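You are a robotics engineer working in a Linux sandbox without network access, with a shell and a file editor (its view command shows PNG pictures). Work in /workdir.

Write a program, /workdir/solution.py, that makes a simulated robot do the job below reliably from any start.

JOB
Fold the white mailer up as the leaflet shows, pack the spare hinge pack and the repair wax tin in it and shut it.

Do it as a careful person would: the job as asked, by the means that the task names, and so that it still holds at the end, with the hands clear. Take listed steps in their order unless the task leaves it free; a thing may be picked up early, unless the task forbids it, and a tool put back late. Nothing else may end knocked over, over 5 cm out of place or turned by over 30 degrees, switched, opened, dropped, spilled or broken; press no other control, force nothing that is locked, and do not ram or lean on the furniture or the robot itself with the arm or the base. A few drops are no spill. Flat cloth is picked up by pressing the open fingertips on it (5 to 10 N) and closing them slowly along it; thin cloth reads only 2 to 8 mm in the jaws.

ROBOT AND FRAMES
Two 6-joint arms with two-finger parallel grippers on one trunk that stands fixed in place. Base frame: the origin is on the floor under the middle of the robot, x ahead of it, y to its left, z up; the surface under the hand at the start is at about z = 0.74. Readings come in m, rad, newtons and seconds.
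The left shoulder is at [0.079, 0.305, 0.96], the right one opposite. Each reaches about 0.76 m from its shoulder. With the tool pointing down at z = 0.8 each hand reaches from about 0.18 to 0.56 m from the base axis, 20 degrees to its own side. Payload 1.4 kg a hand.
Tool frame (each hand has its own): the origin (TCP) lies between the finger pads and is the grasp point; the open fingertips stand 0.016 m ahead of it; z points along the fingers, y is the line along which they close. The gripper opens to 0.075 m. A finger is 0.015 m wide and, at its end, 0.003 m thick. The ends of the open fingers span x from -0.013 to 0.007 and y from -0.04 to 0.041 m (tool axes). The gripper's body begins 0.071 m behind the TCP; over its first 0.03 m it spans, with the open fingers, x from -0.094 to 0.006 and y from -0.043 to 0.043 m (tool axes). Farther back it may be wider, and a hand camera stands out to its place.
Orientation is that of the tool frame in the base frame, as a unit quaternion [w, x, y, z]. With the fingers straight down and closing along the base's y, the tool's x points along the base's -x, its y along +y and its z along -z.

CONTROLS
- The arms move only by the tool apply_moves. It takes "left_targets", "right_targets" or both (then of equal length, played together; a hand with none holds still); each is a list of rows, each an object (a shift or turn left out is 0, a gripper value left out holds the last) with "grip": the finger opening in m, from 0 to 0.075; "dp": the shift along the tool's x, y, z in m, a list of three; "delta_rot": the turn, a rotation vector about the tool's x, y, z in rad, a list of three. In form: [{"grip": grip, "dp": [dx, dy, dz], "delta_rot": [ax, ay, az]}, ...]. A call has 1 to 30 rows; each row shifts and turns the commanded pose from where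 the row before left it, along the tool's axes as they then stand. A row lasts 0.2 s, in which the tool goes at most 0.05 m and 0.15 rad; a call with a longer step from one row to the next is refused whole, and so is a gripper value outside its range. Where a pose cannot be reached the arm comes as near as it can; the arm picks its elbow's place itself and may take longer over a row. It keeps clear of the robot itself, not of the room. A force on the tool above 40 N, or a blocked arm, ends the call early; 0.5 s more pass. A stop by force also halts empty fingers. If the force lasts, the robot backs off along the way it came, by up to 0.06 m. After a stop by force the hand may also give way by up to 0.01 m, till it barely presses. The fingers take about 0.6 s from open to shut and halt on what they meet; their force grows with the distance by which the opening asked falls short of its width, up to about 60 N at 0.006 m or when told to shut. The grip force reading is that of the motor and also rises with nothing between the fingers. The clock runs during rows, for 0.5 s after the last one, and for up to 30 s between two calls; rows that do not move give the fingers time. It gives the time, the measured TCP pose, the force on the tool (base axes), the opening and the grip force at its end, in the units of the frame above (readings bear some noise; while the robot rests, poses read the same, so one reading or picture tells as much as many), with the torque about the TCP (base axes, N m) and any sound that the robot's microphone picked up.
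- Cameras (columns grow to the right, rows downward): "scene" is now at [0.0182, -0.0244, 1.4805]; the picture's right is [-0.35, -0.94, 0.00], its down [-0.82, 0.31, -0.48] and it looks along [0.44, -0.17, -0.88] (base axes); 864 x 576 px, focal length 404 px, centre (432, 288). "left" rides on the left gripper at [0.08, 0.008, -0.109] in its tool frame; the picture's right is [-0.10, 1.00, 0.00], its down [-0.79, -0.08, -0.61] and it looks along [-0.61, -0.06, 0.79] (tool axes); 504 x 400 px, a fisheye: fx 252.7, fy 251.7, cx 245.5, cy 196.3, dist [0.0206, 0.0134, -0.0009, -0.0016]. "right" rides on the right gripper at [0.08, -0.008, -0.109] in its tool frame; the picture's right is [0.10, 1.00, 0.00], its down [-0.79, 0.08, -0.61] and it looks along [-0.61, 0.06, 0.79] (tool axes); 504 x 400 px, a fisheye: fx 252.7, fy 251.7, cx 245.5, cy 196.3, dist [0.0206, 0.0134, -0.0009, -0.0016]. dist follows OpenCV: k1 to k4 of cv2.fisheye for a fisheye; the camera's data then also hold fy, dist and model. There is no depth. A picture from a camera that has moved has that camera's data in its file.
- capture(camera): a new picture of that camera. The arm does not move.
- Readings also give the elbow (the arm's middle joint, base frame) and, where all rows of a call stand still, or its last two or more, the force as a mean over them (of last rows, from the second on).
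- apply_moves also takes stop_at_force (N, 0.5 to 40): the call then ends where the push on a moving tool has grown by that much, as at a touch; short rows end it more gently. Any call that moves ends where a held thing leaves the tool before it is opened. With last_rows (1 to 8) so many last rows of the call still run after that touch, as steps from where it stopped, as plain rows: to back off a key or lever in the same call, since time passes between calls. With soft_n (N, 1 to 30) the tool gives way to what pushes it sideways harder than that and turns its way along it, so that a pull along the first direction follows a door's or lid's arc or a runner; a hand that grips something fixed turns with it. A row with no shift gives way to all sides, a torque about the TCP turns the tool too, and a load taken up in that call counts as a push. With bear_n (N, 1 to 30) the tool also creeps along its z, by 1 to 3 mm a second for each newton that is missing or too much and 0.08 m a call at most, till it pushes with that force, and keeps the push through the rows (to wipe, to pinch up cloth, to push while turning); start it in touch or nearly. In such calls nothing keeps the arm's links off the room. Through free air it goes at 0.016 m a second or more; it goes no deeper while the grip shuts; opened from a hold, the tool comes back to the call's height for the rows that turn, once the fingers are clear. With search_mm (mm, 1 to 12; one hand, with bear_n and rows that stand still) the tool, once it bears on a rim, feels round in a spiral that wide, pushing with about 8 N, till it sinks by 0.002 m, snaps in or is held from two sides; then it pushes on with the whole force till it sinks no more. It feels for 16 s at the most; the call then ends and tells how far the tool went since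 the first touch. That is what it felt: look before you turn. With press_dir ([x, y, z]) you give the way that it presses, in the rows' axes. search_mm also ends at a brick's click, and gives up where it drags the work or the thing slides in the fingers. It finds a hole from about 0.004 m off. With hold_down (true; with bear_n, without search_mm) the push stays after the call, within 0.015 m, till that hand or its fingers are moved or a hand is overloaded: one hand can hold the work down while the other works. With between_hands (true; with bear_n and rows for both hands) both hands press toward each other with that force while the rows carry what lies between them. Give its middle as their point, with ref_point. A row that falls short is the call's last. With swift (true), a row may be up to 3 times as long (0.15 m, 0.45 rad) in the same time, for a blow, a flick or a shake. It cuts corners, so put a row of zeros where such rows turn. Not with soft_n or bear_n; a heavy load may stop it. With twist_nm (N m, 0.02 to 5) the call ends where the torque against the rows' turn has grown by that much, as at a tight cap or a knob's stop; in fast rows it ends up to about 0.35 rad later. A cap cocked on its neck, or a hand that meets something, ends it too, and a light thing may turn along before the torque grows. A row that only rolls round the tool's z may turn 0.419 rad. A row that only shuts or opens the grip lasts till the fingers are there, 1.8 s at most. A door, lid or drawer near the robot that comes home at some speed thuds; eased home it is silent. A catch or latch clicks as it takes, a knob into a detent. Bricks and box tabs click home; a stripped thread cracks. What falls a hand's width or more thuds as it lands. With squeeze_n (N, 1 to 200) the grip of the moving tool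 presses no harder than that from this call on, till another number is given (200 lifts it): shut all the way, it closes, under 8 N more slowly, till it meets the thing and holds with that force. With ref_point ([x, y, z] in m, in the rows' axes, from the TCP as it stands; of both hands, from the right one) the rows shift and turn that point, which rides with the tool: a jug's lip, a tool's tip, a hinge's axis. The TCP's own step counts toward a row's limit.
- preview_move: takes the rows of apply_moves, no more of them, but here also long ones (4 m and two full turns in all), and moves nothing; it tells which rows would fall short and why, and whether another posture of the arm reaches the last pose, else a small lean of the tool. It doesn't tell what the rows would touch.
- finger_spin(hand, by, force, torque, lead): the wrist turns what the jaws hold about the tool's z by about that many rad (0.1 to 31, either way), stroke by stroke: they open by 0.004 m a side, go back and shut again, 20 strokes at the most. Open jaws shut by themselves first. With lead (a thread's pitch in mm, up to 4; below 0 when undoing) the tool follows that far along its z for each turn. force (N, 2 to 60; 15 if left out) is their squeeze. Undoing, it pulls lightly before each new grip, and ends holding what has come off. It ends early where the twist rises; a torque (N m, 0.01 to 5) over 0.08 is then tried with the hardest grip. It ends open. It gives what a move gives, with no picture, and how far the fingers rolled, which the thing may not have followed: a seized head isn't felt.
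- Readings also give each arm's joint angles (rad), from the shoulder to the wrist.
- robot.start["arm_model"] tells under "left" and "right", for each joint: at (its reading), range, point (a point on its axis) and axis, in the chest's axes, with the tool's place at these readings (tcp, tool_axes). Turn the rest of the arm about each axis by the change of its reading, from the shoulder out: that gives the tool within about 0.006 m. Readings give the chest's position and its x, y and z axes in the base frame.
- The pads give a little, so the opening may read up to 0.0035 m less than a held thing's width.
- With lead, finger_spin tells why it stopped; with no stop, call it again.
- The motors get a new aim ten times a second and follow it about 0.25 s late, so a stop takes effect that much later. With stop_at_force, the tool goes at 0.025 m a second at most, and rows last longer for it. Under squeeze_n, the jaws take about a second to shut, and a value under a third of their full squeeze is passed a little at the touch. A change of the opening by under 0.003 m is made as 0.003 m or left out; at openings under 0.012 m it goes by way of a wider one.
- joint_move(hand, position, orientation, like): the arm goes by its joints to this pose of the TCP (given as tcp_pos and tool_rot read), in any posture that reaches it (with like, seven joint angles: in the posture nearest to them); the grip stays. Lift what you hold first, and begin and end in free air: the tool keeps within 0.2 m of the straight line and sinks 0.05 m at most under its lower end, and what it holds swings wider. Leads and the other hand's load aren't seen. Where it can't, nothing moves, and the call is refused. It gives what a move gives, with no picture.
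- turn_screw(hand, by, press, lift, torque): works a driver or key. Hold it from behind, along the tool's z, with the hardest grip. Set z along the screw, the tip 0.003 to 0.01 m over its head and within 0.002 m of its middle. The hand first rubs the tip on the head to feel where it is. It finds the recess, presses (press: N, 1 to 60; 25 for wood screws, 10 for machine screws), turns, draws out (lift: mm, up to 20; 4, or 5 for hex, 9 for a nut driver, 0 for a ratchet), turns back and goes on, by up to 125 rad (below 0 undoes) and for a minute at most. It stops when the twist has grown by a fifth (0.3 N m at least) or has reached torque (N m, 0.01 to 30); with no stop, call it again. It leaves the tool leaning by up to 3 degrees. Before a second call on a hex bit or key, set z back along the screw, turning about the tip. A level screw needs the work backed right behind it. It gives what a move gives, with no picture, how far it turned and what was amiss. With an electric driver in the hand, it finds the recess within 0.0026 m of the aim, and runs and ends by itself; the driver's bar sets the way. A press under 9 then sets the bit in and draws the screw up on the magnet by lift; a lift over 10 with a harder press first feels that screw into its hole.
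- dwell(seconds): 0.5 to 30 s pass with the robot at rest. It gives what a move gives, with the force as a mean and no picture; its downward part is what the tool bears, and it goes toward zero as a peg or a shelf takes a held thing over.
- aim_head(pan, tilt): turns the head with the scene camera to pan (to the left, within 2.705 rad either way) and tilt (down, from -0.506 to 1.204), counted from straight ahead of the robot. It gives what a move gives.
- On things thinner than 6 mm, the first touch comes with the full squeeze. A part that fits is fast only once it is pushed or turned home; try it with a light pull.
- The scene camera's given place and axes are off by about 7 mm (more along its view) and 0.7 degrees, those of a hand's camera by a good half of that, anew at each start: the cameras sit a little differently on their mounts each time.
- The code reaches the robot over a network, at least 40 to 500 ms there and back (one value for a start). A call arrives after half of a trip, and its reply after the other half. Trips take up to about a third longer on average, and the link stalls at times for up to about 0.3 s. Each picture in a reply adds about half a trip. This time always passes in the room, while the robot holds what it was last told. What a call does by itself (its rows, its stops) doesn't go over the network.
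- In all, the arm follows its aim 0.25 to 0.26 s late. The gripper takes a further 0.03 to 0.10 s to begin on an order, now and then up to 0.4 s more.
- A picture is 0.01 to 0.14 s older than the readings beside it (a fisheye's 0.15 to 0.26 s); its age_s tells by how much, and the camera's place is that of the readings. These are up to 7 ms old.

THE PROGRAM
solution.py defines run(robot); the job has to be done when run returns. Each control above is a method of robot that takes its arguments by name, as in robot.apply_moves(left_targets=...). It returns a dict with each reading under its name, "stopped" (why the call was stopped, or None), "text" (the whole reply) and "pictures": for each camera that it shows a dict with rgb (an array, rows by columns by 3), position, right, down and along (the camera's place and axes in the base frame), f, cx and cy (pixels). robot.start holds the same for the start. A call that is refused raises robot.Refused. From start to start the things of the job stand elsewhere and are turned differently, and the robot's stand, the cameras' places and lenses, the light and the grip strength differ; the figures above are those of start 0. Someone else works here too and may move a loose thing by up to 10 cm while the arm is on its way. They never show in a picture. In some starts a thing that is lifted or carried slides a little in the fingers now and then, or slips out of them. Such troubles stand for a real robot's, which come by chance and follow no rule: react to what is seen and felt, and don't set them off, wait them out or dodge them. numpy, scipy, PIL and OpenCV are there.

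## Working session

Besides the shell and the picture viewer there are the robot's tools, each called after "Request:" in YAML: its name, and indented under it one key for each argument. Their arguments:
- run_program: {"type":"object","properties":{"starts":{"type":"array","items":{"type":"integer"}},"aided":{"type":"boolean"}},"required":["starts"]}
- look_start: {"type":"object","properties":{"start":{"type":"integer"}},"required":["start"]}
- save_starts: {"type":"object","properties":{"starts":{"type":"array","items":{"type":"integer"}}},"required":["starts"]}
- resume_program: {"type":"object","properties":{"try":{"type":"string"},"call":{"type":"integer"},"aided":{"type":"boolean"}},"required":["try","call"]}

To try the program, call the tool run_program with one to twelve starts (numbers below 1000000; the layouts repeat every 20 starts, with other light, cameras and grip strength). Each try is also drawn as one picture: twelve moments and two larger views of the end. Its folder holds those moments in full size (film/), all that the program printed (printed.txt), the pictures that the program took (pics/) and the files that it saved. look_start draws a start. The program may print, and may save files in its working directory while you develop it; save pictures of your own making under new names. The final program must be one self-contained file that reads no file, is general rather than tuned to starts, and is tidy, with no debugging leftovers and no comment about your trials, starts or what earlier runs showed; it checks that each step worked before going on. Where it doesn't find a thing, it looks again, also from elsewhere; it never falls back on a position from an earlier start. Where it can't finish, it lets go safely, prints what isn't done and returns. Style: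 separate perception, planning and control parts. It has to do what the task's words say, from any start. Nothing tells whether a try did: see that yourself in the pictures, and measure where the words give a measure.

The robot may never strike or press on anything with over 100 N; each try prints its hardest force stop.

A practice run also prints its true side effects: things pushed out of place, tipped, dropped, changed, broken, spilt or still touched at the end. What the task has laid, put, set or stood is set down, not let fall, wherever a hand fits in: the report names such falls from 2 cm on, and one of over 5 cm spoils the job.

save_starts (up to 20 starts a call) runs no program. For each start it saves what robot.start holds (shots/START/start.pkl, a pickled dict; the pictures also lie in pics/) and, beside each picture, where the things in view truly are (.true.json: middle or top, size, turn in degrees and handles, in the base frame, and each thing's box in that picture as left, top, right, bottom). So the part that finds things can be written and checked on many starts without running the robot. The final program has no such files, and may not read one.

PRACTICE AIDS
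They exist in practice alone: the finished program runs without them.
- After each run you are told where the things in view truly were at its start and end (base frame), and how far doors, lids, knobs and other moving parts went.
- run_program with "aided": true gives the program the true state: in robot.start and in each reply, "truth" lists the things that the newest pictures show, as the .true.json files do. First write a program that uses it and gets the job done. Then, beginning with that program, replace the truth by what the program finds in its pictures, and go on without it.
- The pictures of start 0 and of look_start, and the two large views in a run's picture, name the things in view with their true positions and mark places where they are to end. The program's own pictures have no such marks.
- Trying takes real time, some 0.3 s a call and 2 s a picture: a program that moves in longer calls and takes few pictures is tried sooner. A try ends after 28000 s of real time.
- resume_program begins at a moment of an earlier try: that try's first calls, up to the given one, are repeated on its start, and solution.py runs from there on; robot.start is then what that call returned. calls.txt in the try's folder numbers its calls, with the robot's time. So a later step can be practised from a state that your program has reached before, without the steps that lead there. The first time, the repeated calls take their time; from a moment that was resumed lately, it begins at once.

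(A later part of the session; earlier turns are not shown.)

View /workdir/tmp/leaf.png

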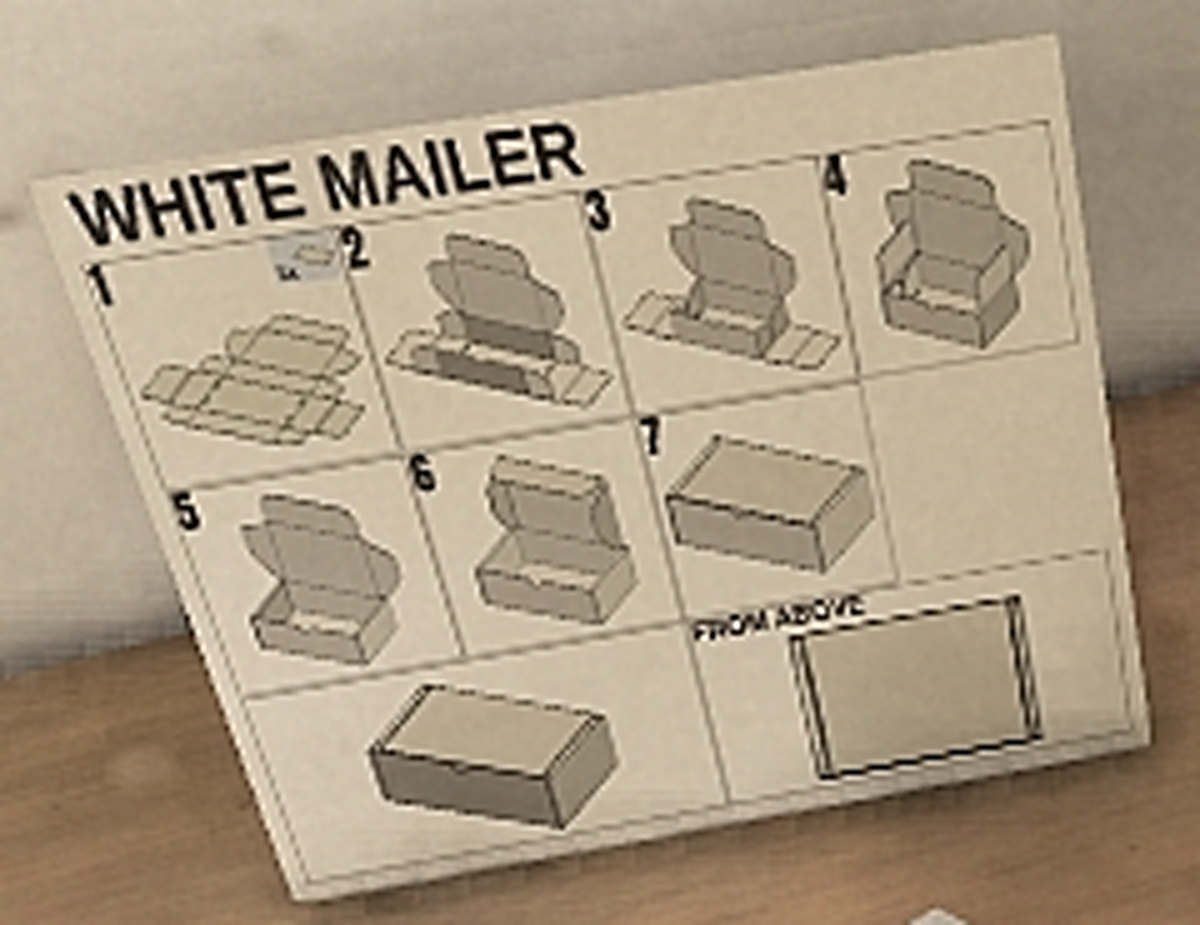

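View /workdir/tmp/m0.png

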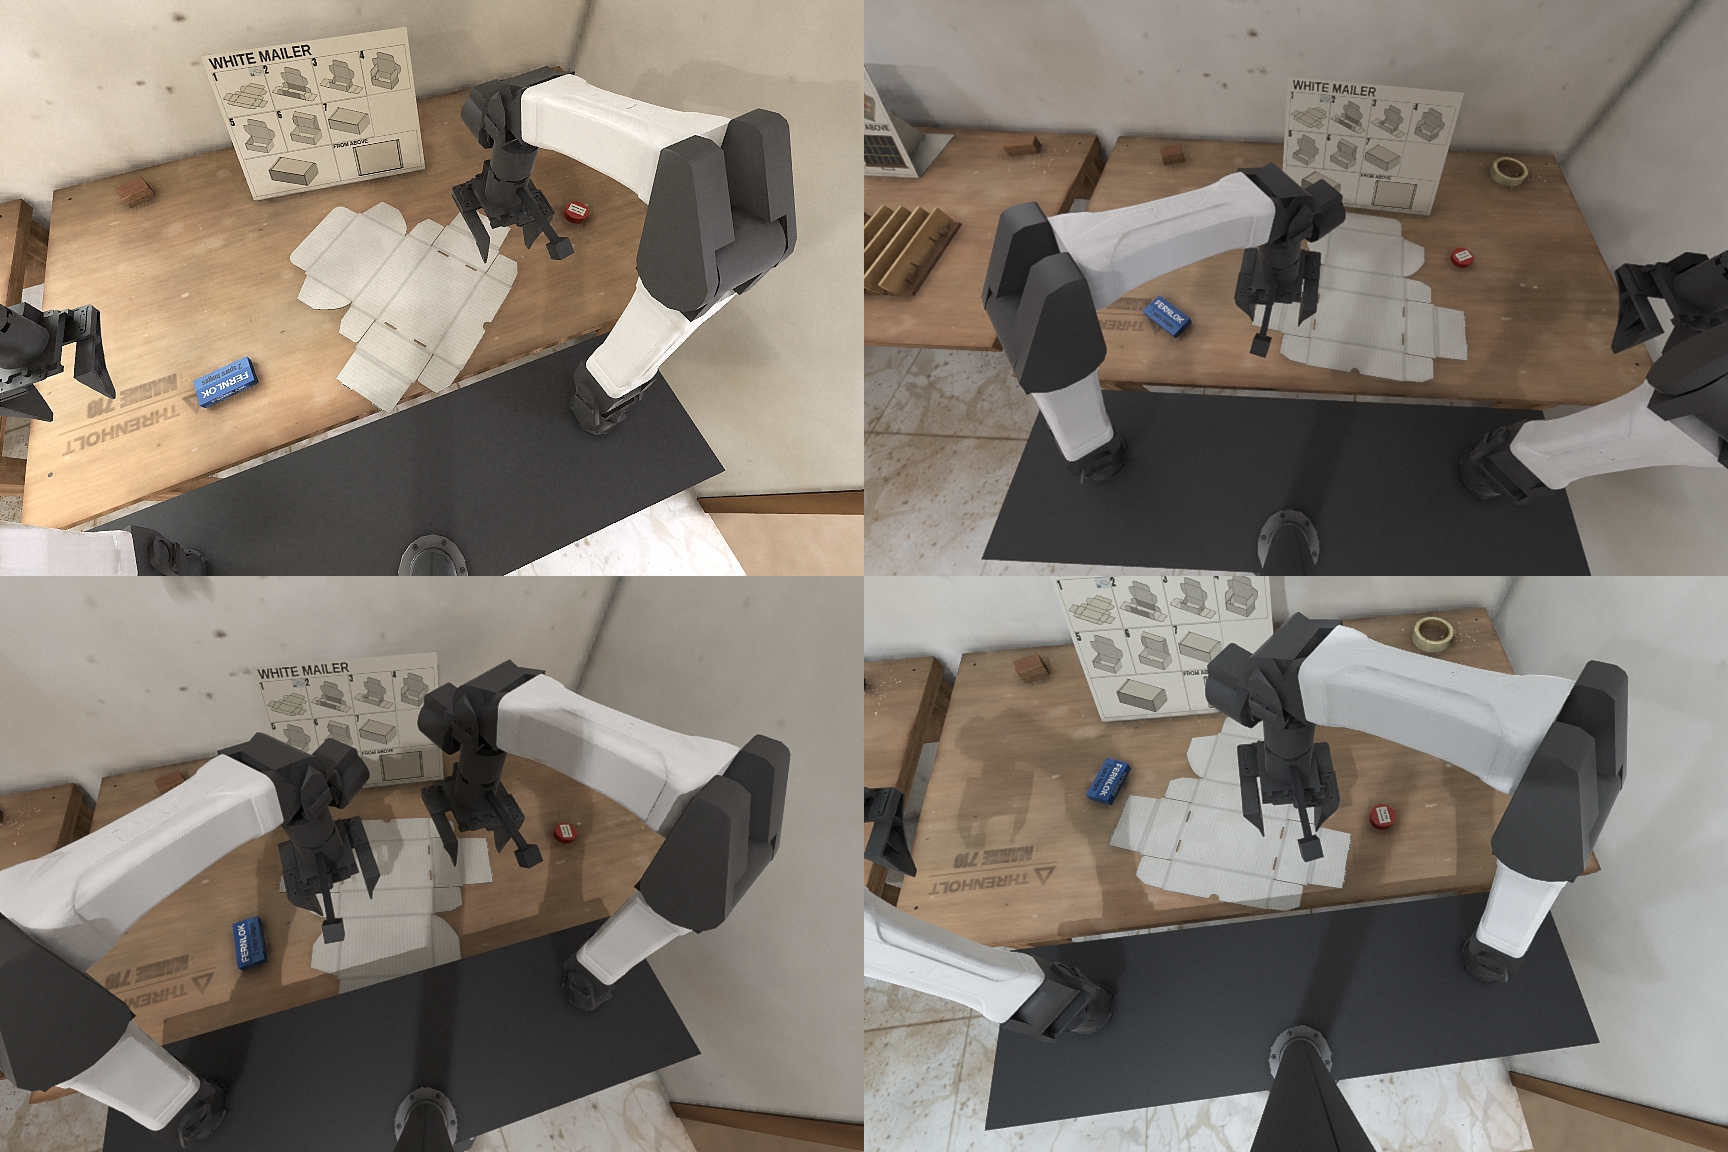

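View /workdir/tmp/m4.png

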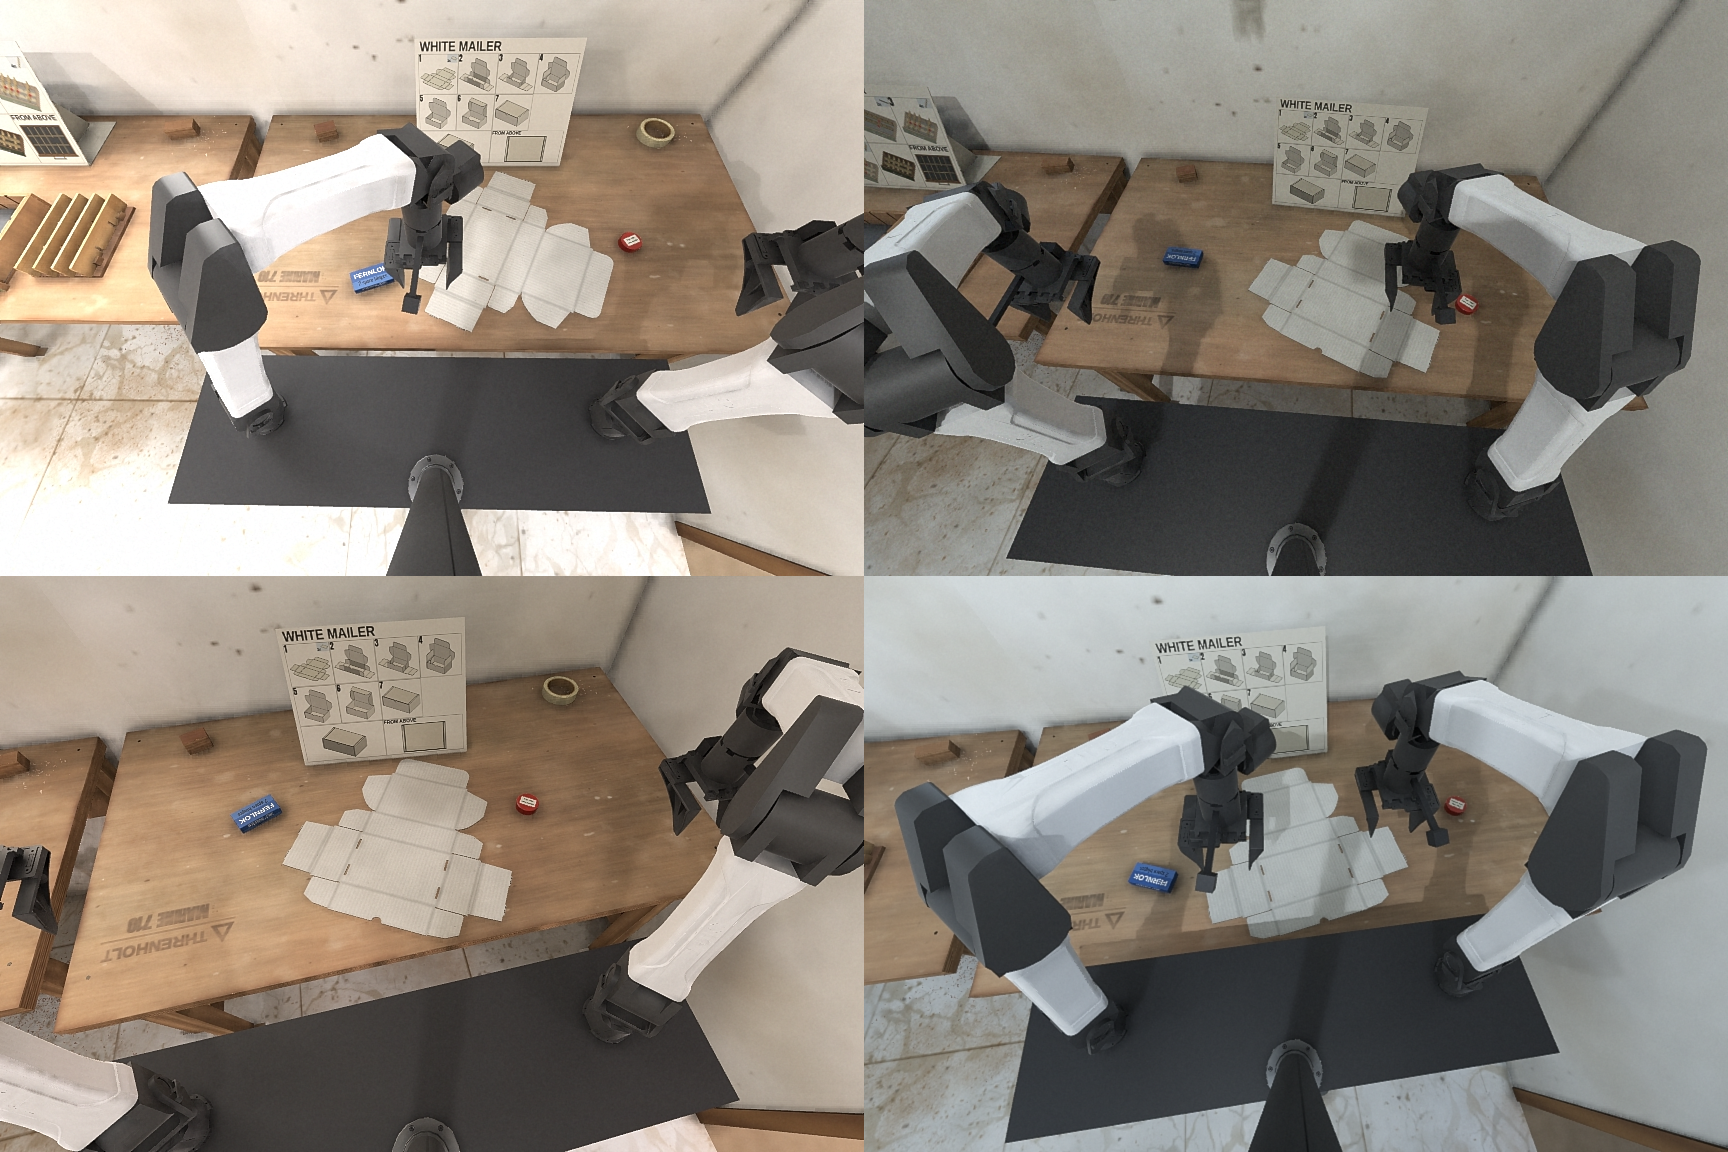

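View /workdir/tmp/m8.png

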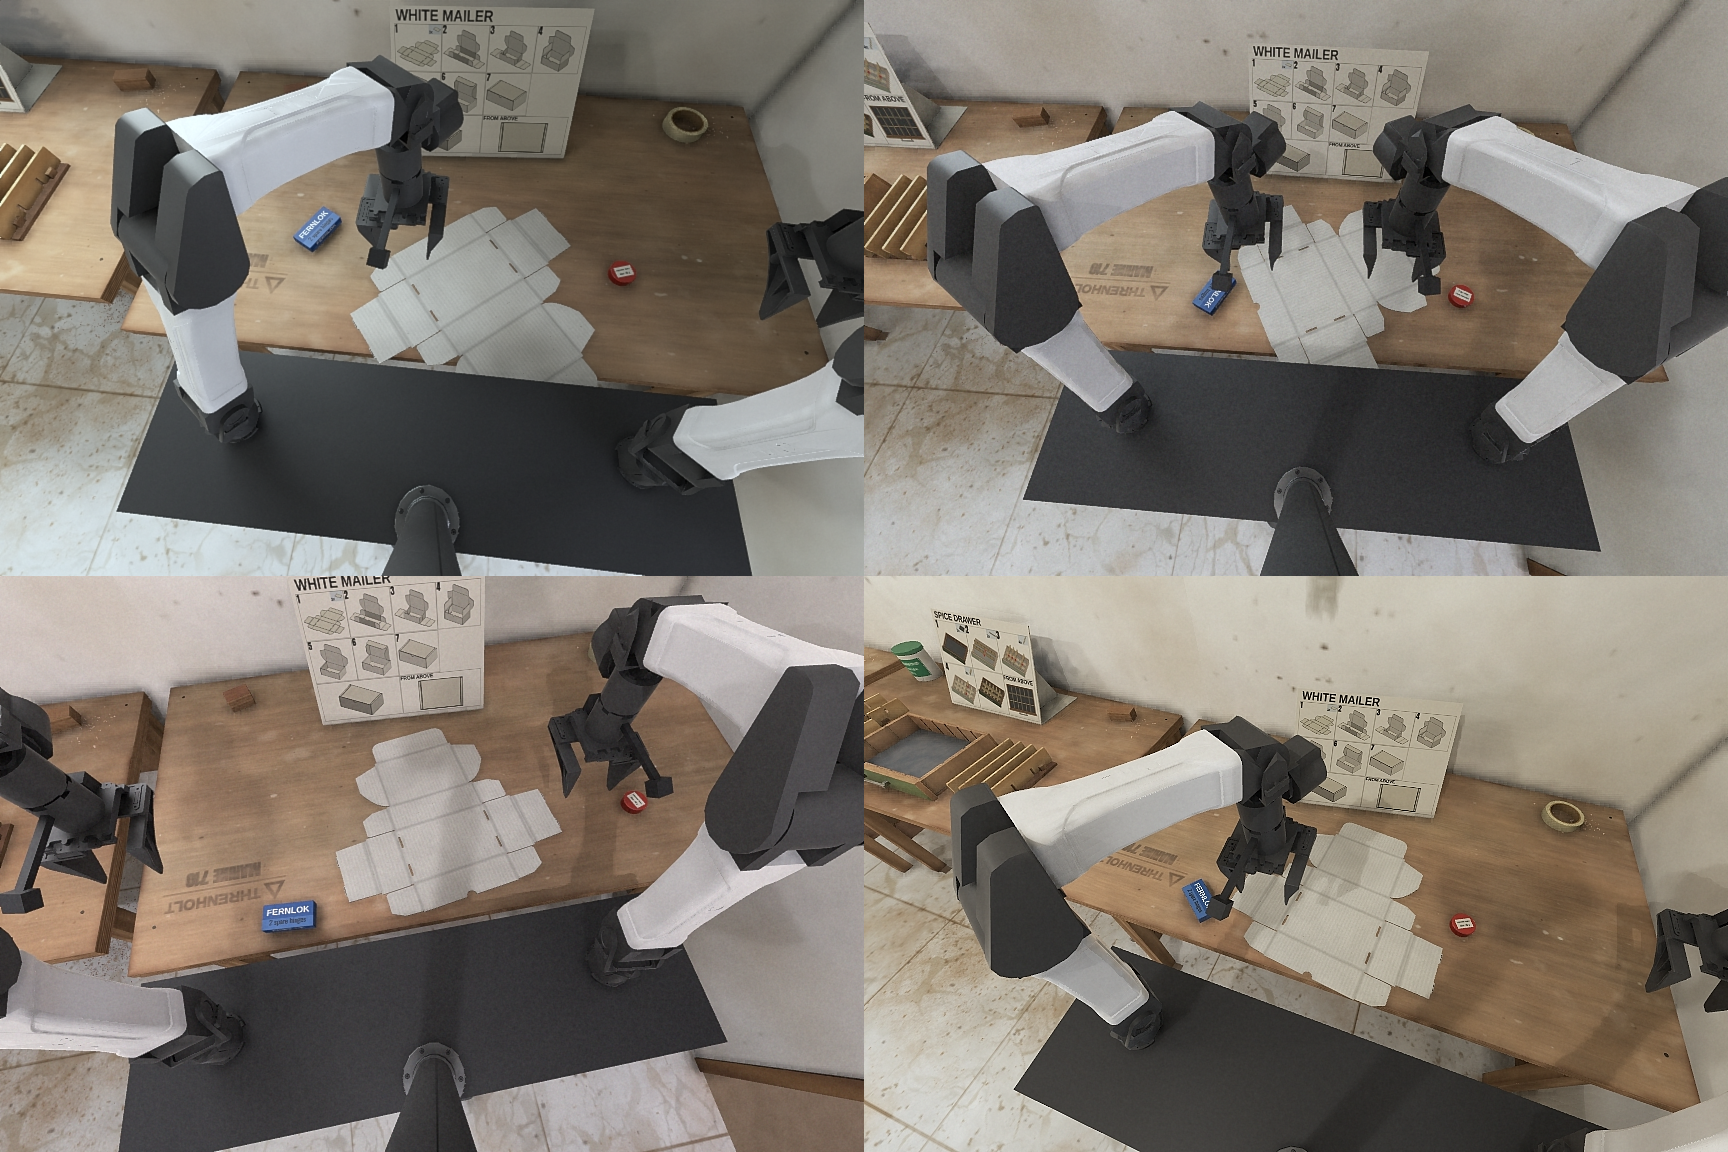

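View /workdir/tmp/m12.png

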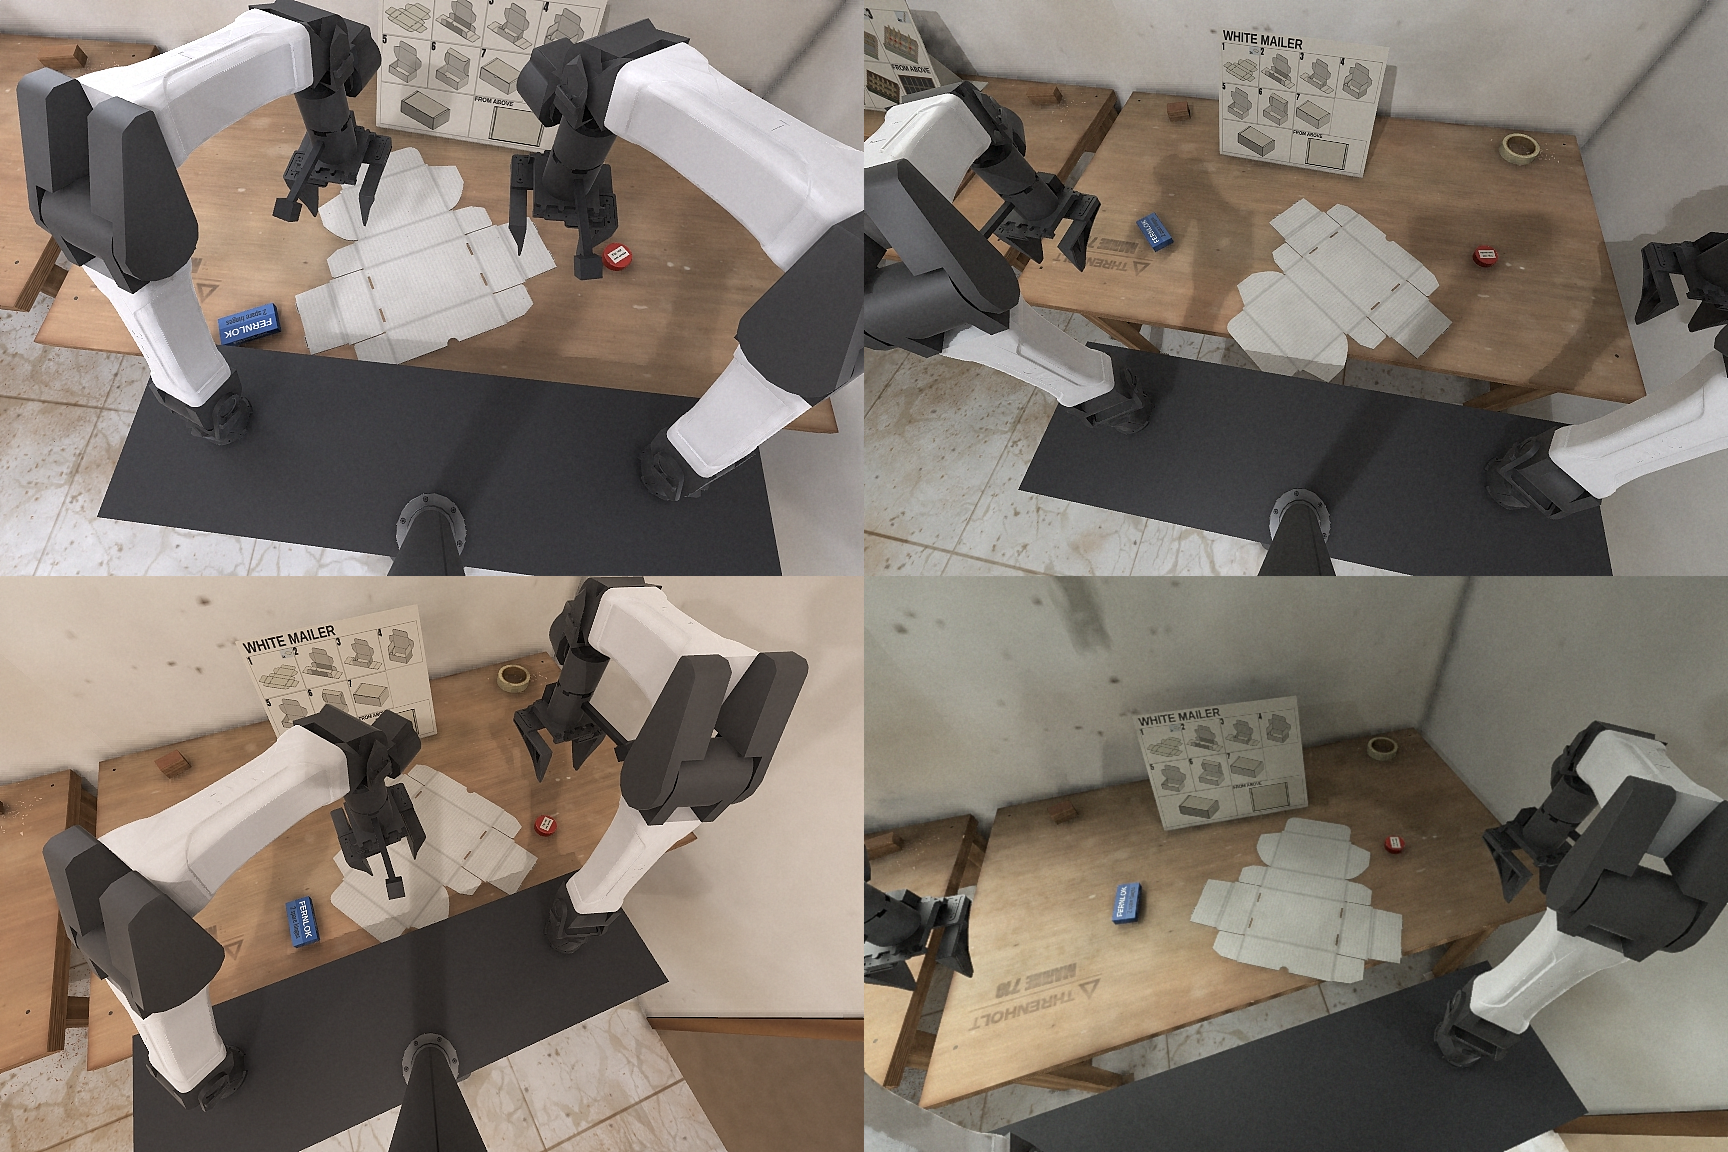

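View /workdir/tmp/m16.png

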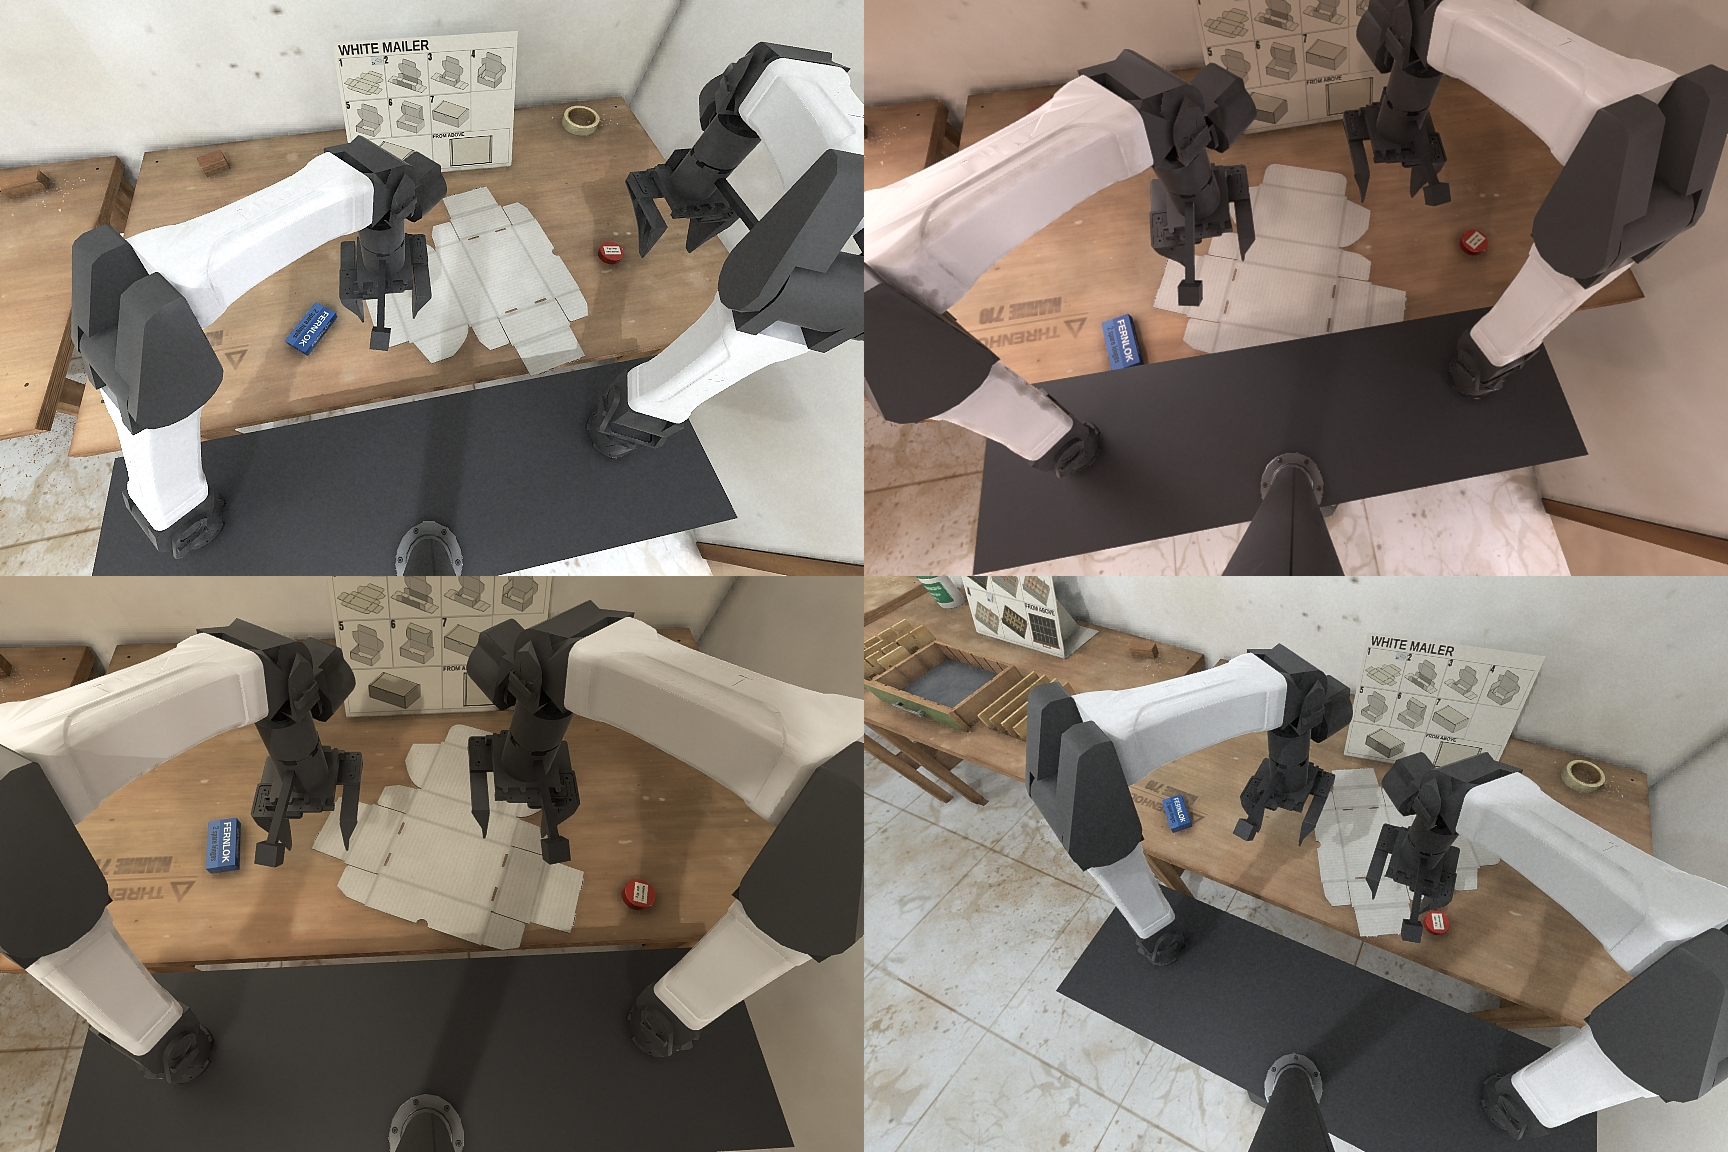

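```bash
cd /workdir; cat > tmp/geo.py <<'E'
import json, numpy as np, collections, glob
acc=collections.defaultdict(list)
for i in range(20):
  for f in glob.glob(f'shots/{i}/pics/*.true.json'):
    t=json.load(open(f))['things']
    d={x['name']:x for x in t}
    if 'white mailer' not in d: continue
    m=d['white mailer']; c=np.array(m['centre']); a=np.radians(m['yaw'])
    R=np.array([[np.cos(a),-np.sin(a),0],[np.sin(a),np.cos(a),0],[0,0,1]])
    for x in t:
        if x['name'].startswith('white mailer'):
            for k in ('centre','pivot','top'):
                if k in x: acc[(x['name'],k)].append(R.T@(np.array(x[k])-c))
            if 'handles' in x: acc[(x['name'],'h')].append(R.T@(np.array(x['handles'][0])-c))
            if 'axis' in x: acc[(x['name'],'axis')].append(R.T@(np.array(x['axis']))/1000)
            if 'shut_open' in x: acc[(x['name'],'so')].append(np.array(x['shut_open']+[0])/1000)
        else: acc[(x['name'],'-')].append(np.zeros(3))
for k in sorted(acc): print(k,len(acc[k]),np.round(np.mean(acc[k],0)*1000,1))
E
python3 tmp/geo.py; python3 - <<'E'
import pickle
for i in range(20):
    d=pickle.load(open(f'/workdir/shots/{i}/start.pkl','rb'))
    print(i,d['left_tcp_pos'],d['right_tcp_pos'],d['chest position'],d['head pan, tilt'],d['pictures']['scene']['position'],d['pictures']['scene']['f'],d['pictures']['left']['f'])
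E
```

```text
('repair wax tin', '-') 60 [0. 0. 0.]
('spare hinge pack', '-') 60 [0. 0. 0.]
('white mailer', 'centre') 60 [0. 0. 0.]
('white mailer back wall', 'axis') 51 [ 1. -0.  0.]
('white mailer back wall', 'centre') 51 [ 0.2 99.   0. ]
('white mailer back wall', 'pivot') 51 [ 0.1 66.3  0. ]
('white mailer back wall', 'so') 51 [90.  0.  0.]
('white mailer front wall', 'axis') 48 [-1.  0.  0.]
('white mailer front wall', 'centre') 48 [ -0.2 -98.9   0. ]
('white mailer front wall', 'pivot') 48 [ -0.2 -66.6   0. ]
('white mailer front wall', 'so') 48 [90.  0.  0.]
('white mailer inside', 'top') 60 [0. 4. 2.]
('white mailer left back ear', 'axis') 33 [-0.  1.  0.]
('white mailer left back ear', 'centre') 33 [-134.6   97.7    0. ]
('white mailer left back ear', 'h') 33 [-159.2   93.6    0. ]
('white mailer left back ear', 'pivot') 33 [-104.8   99.6    0. ]
('white mailer left back ear', 'so') 33 [90.  0.  0.]
('white mailer left front ear', 'axis') 51 [0. 1. 0.]
('white mailer left front ear', 'centre') 51 [-135.   -97.6    0. ]
('white mailer left front ear', 'h') 51 [-159.4  -93.7    0. ]
('white mailer left front ear', 'pivot') 51 [-105.   -99.6    0. ]
('white mailer left front ear', 'so') 51 [90.  0.  0.]
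('white mailer left inner wall', 'axis') 39 [0. 1. 0.]
('white mailer left inner wall', 'centre') 39 [-2.122e+02  2.000e-01  0.000e+00]
('white mailer left inner wall', 'h') 39 [-236.3    0.3    0. ]
('white mailer left inner wall', 'pivot') 39 [-180.1   -0.     0. ]
('white mailer left inner wall', 'so') 39 [90.  0.  0.]
('white mailer left lid wing', 'axis') 21 [0. 1. 0.]
('white mailer left lid wing', 'centre') 21 [-121.3  197.7    0. ]
('white mailer left lid wing', 'h') 21 [-145.   211.9    0. ]
('white mailer left lid wing', 'pivot') 21 [-96.7 194.8   0. ]
('white mailer left lid wing', 'so') 21 [90.  0.  0.]
('white mailer left outer wall', 'axis') 48 [0. 1. 0.]
('white mailer left outer wall', 'centre') 48 [-1.409e+02  1.000e-01  0.000e+00]
('white mailer left outer wall', 'pivot') 48 [-108.3    0.2    0. ]
('white mailer left outer wall', 'so') 48 [90.  0.  0.]
('white mailer left wall top', 'axis') 42 [0. 1. 0.]
('white mailer left wall top', 'centre') 42 [-1.77e+02  1.00e-01  0.00e+00]
('white mailer left wall top', 'pivot') 42 [-173.3   -0.     0. ]
('white mailer left wall top', 'so') 42 [90.  0.  0.]
('white mailer lid', 'axis') 33 [1. 0. 0.]
('white mailer lid', 'centre') 33 [1.000e-01 1.963e+02 0.000e+00]
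('white mailer lid', 'pivot') 33 [  0.2 131.4   0. ]
('white mailer lid', 'so') 33 [90.  0.  0.]
('white mailer right back ear', 'axis') 51 [-0. -1.  0.]
('white mailer right back ear', 'centre') 51 [135.1  97.4   0. ]
('white mailer right back ear', 'h') 51 [159.6  93.4   0. ]
('white mailer right back ear', 'pivot') 51 [105.1  99.6   0. ]
('white mailer right back ear', 'so') 51 [90.  0.  0.]
('white mailer right front ear', 'axis') 42 [-0. -1.  0.]
('white mailer right front ear', 'centre') 42 [134.6 -98.3   0. ]
('white mailer right front ear', 'h') 42 [159.  -94.4   0. ]
('white mailer right front ear', 'pivot') 42 [ 104.7 -100.2    0. ]
('white mailer right front ear', 'so') 42 [90.  0.  0.]
('white mailer right inner wall', 'axis') 45 [-0. -1.  0.]
('white mailer right inner wall', 'centre') 45 [212.3  -0.7   0. ]
('white mailer right inner wall', 'h') 45 [236.3  -0.7   0. ]
('white mailer right inner wall', 'pivot') 45 [180.   -0.5   0. ]
('white mailer right inner wall', 'so') 45 [90.  0.  0.]
('white mailer right lid wing', 'axis') 39 [-0. -1.  0.]
('white mailer right lid wing', 'centre') 39 [121.6 197.7   0. ]
('white mailer right lid wing', 'h') 39 [145.3 211.7   0. ]
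('white mailer right lid wing', 'pivot') 39 [ 97.2 194.7   0. ]
('white mailer right lid wing', 'so') 39 [90.  0.  0.]
('white mailer right outer wall', 'axis') 51 [-0. -1.  0.]
('white mailer right outer wall', 'centre') 51 [140.9  -0.4   0. ]
('white mailer right outer wall', 'pivot') 51 [108.3  -0.3   0. ]
('white mailer right outer wall', 'so') 51 [90.  0.  0.]
('white mailer right wall top', 'axis') 51 [-0. -1.  0.]
('white mailer right wall top', 'centre') 51 [176.9  -0.4   0. ]
('white mailer right wall top', 'pivot') 51 [173.3  -0.4   0. ]
('white mailer right wall top', 'so') 51 [90.  0.  0.]
('white mailer tuck flap', 'axis') 15 [ 1. -0.  0.]
('white mailer tuck flap', 'centre') 15 [2.0e-01 2.9e+02 0.0e+00]
('white mailer tuck flap', 'h') 15 [2.00e-01 3.11e+02 0.00e+00]
('white mailer tuck flap', 'pivot') 15 [2.000e-01 2.608e+02 0.000e+00]
('white mailer tuck flap', 'so') 15 [90.  0.  0.]
0 [0.3046, 0.3756, 0.9481] [0.3243, -0.267, 0.9503] [0.0001, 0.0, 0.9602] [-0.361, 1.075] [ 0.0182 -0.0244  1.4805] 404.3 252.7
1 [0.2722, 0.0382, 0.9533] [0.2148, -0.5126, 1.0196] [0.0, 0.0001, 0.9599] [0.042, 1.051] [0.0245 0.0029 1.4823] 351.4 252.7
2 [0.2705, 0.0458, 0.9797] [0.283, -0.1776, 1.0025] [0.0002, 0.0, 0.9601] [-0.265, 1.054] [ 0.0218 -0.0184  1.4821] 361.1 252.7
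3 [0.2789, 0.5753, 0.9513] [0.2687, -0.0295, 0.9762] [0.0001, -0.0002, 0.9602] [-0.131, 1.201] [ 0.0123 -0.0077  1.4725] 386.2 252.7
4 [0.2747, 0.0204, 0.9534] [0.2085, -0.5171, 0.9974] [-0.0001, -0.0001, 0.9599] [0.005, 1.145] [1.740e-02 3.000e-04 1.476e+00] 323.9 252.7
5 [0.2794, 0.4426, 0.9529] [0.348, -0.1866, 0.951] [0.0, -0.0001, 0.9601] [0.077, 1.0] [0.0278 0.0056 1.4859] 334.4 252.7
6 [0.3476, 0.4964, 0.9525] [0.304, -0.5525, 0.9515] [0.0, 0.0001, 0.9601] [-0.218, 1.042] [ 0.0234 -0.0154  1.4829] 391.1 252.7
7 [0.2683, 0.0596, 0.9818] [0.3214, -0.2327, 0.9501] [0.0002, 0.0001, 0.9597] [-0.131, 1.129] [ 0.018  -0.0083  1.4769] 329.4 252.7
8 [0.3253, 0.0735, 0.9528] [0.2519, -0.477, 0.9951] [0.0, -0.0, 0.9599] [0.091, 1.14] [0.0174 0.0058 1.4762] 384.3 252.7
9 [0.3114, 0.1242, 0.9505] [0.3072, -0.1296, 0.9516] [0.0, 0.0001, 0.96] [0.077, 1.121] [0.019  0.005  1.4775] 339.8 252.7
10 [0.3015, 0.385, 0.9752] [0.3324, -0.3355, 0.9504] [0.0, 0.0001, 0.96] [-0.173, 1.154] [ 0.0157 -0.0108  1.4753] 363.1 252.7
11 [0.2879, 0.175, 1.0059] [0.3561, -0.4776, 0.9513] [0.0001, 0.0001, 0.9598] [0.332, 0.948] [0.0273 0.0253 1.4898] 351.7 252.7
12 [0.3555, 0.1772, 0.9512] [0.3099, -0.1183, 0.9824] [0.0, 0.0001, 0.96] [0.101, 1.159] [0.0159 0.0062 1.4751] 427.1 252.7
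13 [0.2632, 0.464, 0.976] [0.3268, -0.5275, 0.9536] [0.0002, -0.0002, 0.9601] [0.173, 1.1] [0.0198 0.0115 1.4789] 353.7 252.7
14 [0.272, -0.0377, 0.9549] [0.3191, -0.3937, 0.9875] [0.0001, -0.0, 0.9601] [-0.372, 1.141] [ 0.0132 -0.0232  1.4761] 332.0 252.7
15 [0.3772, 0.4447, 0.9531] [0.2127, -0.5151, 0.9785] [-0.0002, 0.0001, 0.9599] [-0.311, 0.93] [ 0.029  -0.024   1.4913] 352.6 252.7
16 [0.2756, -0.0041, 0.9534] [0.288, -0.442, 0.9987] [0.0001, 0.0, 0.96] [-0.188, 1.052] [ 0.0232 -0.0132  1.4822] 383.1 252.7
17 [0.2659, 0.0649, 0.9879] [0.3339, -0.2134, 0.9809] [-0.0002, -0.0001, 0.96] [-0.171, 1.203] [ 0.0118 -0.01    1.4724] 396.3 252.7
18 [0.3076, 0.1244, 0.9499] [0.3031, -0.1354, 0.9698] [0.0001, 0.0001, 0.96] [-0.051, 1.127] [ 0.0186 -0.0033  1.4771] 439.6 252.7
19 [0.2909, 0.1659, 0.994] [0.2679, -0.0541, 0.9516] [0.0001, 0.0, 0.9599] [0.382, 1.087] [0.0169 0.0254 1.4798] 335.0 252.7
```

```bash
cd /workdir
cat > solution.py <<'E'
import numpy as np, time
def run(robot):
    print([a for a in dir(robot) if not a.startswith('_')])
    def show(r,tag):
        print(tag, r['time_s'], r['left_tcp_pos'], r['left_tool_rot'], r['left_wrist_force'], r['stopped'], list(r['pictures'].keys()))
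    t=time.time()
    r=robot.apply_moves(left_targets=[{'dp':[0,0,0]}]); show(r,'zero'); print(r['text']); print(r.keys()); print(time.time()-t)
    for i in range(3):
        r=robot.apply_moves(left_targets=[{'dp':[0,0,0]}]*2); show(r,'zero')
    for i in range(4):
        r=robot.apply_moves(left_targets=[{'dp':[0,0,0.01]}]); show(r,'down 10')
    for i in range(4):
        r=robot.apply_moves(left_targets=[{'dp':[0,0,-0.01]}]); show(r,'up 10')
    for i in range(6):
        r=robot.apply_moves(left_targets=[{'dp':[0.002,0,0]}]); show(r,'x 2')
    for i in range(6):
        r=robot.apply_moves(left_targets=[{'dp':[0,0.002,0]}]); show(r,'y 2')
    print(time.time()-t)
    r=robot.capture(camera='scene'); print(r['text']); print(time.time()-t)
    print(robot.preview_move(left_targets=[{'dp':[-0.5,0,0]}])['text'])
    print(r.get('truth'))
E
```

```text
(no output)
```

Request:
run_program:
  starts: [11]
  aided: true

```text
start 11: the program ran to its end; ended at 25 s after 26 calls; force stops 0; side effects: none; picture: runs/002_start11/film.png
truly, at the start (base frame, m): white mailer middle [0.395, 0.06, 0.741], turned -97.0 degrees; spare hinge pack middle [0.352, 0.373, 0.75], turned -128.0 degrees; white mailer inside top [0.399, 0.06, 0.743], turned -97.0 degrees; repair wax tin middle [0.491, -0.223, 0.749], turned -63.0 degrees; white mailer left front ear middle [0.315, 0.207, 0.741], turned to -0.0 degrees (shut 90.0, open 0.0); white mailer front wall middle [0.297, 0.073, 0.741], turned to 0.0 degrees (shut 90.0, open 0.0); white mailer left outer wall middle [0.413, 0.2, 0.741], turned to 0.0 degrees (shut 90.0, open 0.0); white mailer left wall top middle [0.418, 0.236, 0.741], turned to 0.0 degrees (shut 90.0, open 0.0); white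 mailer left inner wall middle [0.422, 0.271, 0.741], turned to 0.0 degrees (shut 90.0, open 0.0); white mailer left back ear middle [0.509, 0.181, 0.741], turned to 0.0 degrees (shut 90.0, open 0.0); white mailer right front ear middle [0.28, -0.061, 0.741], turned to -0.0 degrees (shut 90.0, open 0.0); white mailer back wall middle [0.493, 0.048, 0.741], turned to -0.0 degrees (shut 90.0, open 0.0); white mailer right outer wall middle [0.376, -0.079, 0.741], turned to 0.0 degrees (shut 90.0, open 0.0); white mailer right inner wall middle [0.367, -0.15, 0.741], turned to 0.0 degrees (shut 90.0, open 0.0); white mailer right wall top middle [0.372, -0.115, 0.741], turned to 0.0 degrees (shut 90.0, open 0.0); white mailer right back ear middle [0.474, -0.086, 0.741], turned to 0.0 degrees (shut 90.0, open 0.0)
truly, at the end (base frame, m): white mailer middle [0.395, 0.06, 0.741], turned -97.0 degrees; spare hinge pack middle [0.352, 0.373, 0.75], turned -128.0 degrees; white mailer inside top [0.399, 0.06, 0.743], turned -97.0 degrees; repair wax tin middle [0.491, -0.223, 0.749], turned -63.0 degrees; white mailer left front ear middle [0.315, 0.207, 0.741], turned to -0.0 degrees (shut 90.0, open 0.0); white mailer front wall middle [0.297, 0.073, 0.741], turned to 0.0 degrees (shut 90.0, open 0.0); white mailer left outer wall middle [0.413, 0.2, 0.741], turned to 0.0 degrees (shut 90.0, open 0.0); white mailer left wall top middle [0.418, 0.236, 0.741], turned to 0.0 degrees (shut 90.0, open 0.0); white mailer left inner wall middle [0.422, 0.271, 0.741], turned to 0.0 degrees (shut 90.0, open 0.0); white mailer left back ear middle [0.509, 0.181, 0.741], turned to 0.0 degrees (shut 90.0, open 0.0); white mailer right front ear middle [0.28, -0.061, 0.741], turned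 to -0.0 degrees (shut 90.0, open 0.0); white mailer back wall middle [0.493, 0.048, 0.741], turned to -0.0 degrees (shut 90.0, open 0.0); white mailer right outer wall middle [0.376, -0.079, 0.741], turned to 0.0 degrees (shut 90.0, open 0.0); white mailer right inner wall middle [0.367, -0.15, 0.741], turned to 0.0 degrees (shut 90.0, open 0.0); white mailer right wall top middle [0.372, -0.115, 0.741], turned to 0.0 degrees (shut 90.0, open 0.0); white mailer right back ear middle [0.474, -0.086, 0.741], turned to 0.0 degrees (shut 90.0, open 0.0)
truly, parts that move: white mailer left front ear turns from 90 (shut) to 0 (open) degrees: -0 at the start, -0 to -0 on the way, -0 at the end; white mailer front wall turns from 90 (shut) to 0 (open) degrees: 0 at the start, 0 to 0 on the way, 0 at the end; white mailer left outer wall turns from 90 (shut) to 0 (open) degrees: 0 at the start, 0 to 0 on the way, 0 at the end; white mailer left wall top turns from 90 (shut) to 0 (open) degrees: 0 at the start, 0 to 0 on the way, 0 at the end; white mailer left inner wall turns from 90 (shut) to 0 (open) degrees: 0 at the start, 0 to 0 on the way, 0 at the end; white mailer left back ear turns from 90 (shut) to 0 (open) degrees: 0 at the start, 0 to 0 on the way, 0 at the end; white mailer right front ear turns from 90 (shut) to 0 (open) degrees: -0 at the start, -0 to -0 on the way, -0 at the end; white mailer back wall turns from 90 (shut) to 0 (open) degrees: -0 at the start, -0 to -0 on the way, -0 at the end
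'name': 'white mailer left front ear', 'centre': [0.315, 0.207, 0.741], 'handles': [[0.322, 0.231, 0.741]], 'moves': 'turns', 'axis': [0.99, -0.13, 0.0], 'pivot': [0.309, 0.177, 0.741], 'now': -0.0, 'shut_open': [90.0, 0.0]}, {'name': 'white mailer front wall', 'centre': [0.297, 0.073, 0.741], 'moves': 'turns', 'axis': [0.13, 0.99, 0.0], 'pivot': [0.329, 0.069, 0.741], 'now': 0.0, 'shut_open': [90.0, 0.0]}, {'name': 'white mailer left outer wall', 'centre': [0.413, 0.2, 0.741], 'moves': 'turns', 'axis': [0.99, -0.13, 0.0], 'pivot': [0.409, 0.168, 0.741], 'now': 0.0, 'shut_open': [90.0, 0.0]}, {'name': 'white mailer left wall top', 'centre': [0.418, 0.236, 0.741], 'moves': 'turns', 'axis': [0.99, -0.13, 0.0], 'pivot': [0.417, 0.232, 0.741], 'now': 0.0, 'shut_open': [90.0, 0.0]}, {'name': 'white mailer left inner wall', 'centre': [0.422, 0.271, 0.741], 'handles': [[0.425, 0.295, 0.741]], 'moves': 'turns', 'axis': [0.99, -0.13, 0.0], 'pivot': [0.418, 0.239, 0.741], 'now': 0.0, 'shut_open': [90.0, 0.0]}, {'name': 'white mailer left back ear', 'centre': [0.509, 0.181, 0.741], 'handles': [[0.508, 0.206, 0.741]], 'moves': 'turns', 'axis': [0.99, -0.13, 0.0], 'pivot': [0.507, 0.151, 0.741], 'now': 0.0, 'shut_open': [90.0, 0.0]}, {'name': 'white mailer right front ear', 'centre': [0.28, -0.061, 0.741], 'handles': [[0.281, -0.085, 0.741]], 'moves': 'turns', 'axis': [-0.99, 0.13, 0.0], 'pivot': [0.282, -0.031, 0.741], 'now': -0.0, 'shut_open': [90.0, 0.0]}, {'name': 'white mailer back wall', 'centre': [0.493, 0.048, 0.741], 'moves': 'turns', 'axis': [-0.13, -0.99, 0.0], 'pivot': [0.46, 0.052, 0.741], 'now': -0.0, 'shut_open': [90.0, 0.0]}, {'name': 'white mailer right outer wall', 'centre': [0.376, -0.079, 0.741], 'moves': 'turns', 'axis': [-0.99, 0.13, 0.0], 'pivot': [0.381, -0.047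, 0.741], 'now': 0.0, 'shut_open': [90.0, 0.0]}, {'name': 'white mailer right inner wall', 'centre': [0.367, -0.15, 0.741], 'handles': [[0.364, -0.174, 0.741]], 'moves': 'turns', 'axis': [-0.99, 0.13, 0.0], 'pivot': [0.371, -0.118, 0.741], 'now': 0.0, 'shut_open': [90.0, 0.0]}, {'name': 'white mailer right wall top', 'centre': [0.372, -0.115, 0.741], 'moves': 'turns', 'axis': [-0.99, 0.13, 0.0], 'pivot': [0.372, -0.111, 0.741], 'now': 0.0, 'shut_open': [90.0, 0.0]}, {'name': 'white mailer right back ear', 'centre': [0.474, -0.086, 0.741], 'handles': [[0.467, -0.11, 0.741]], 'moves': 'turns', 'axis': [-0.99, 0.13, 0.0], 'pivot': [0.48, -0.057, 0.741], 'now': 0.0, 'shut_open': [90.0, 0.0]}]
```

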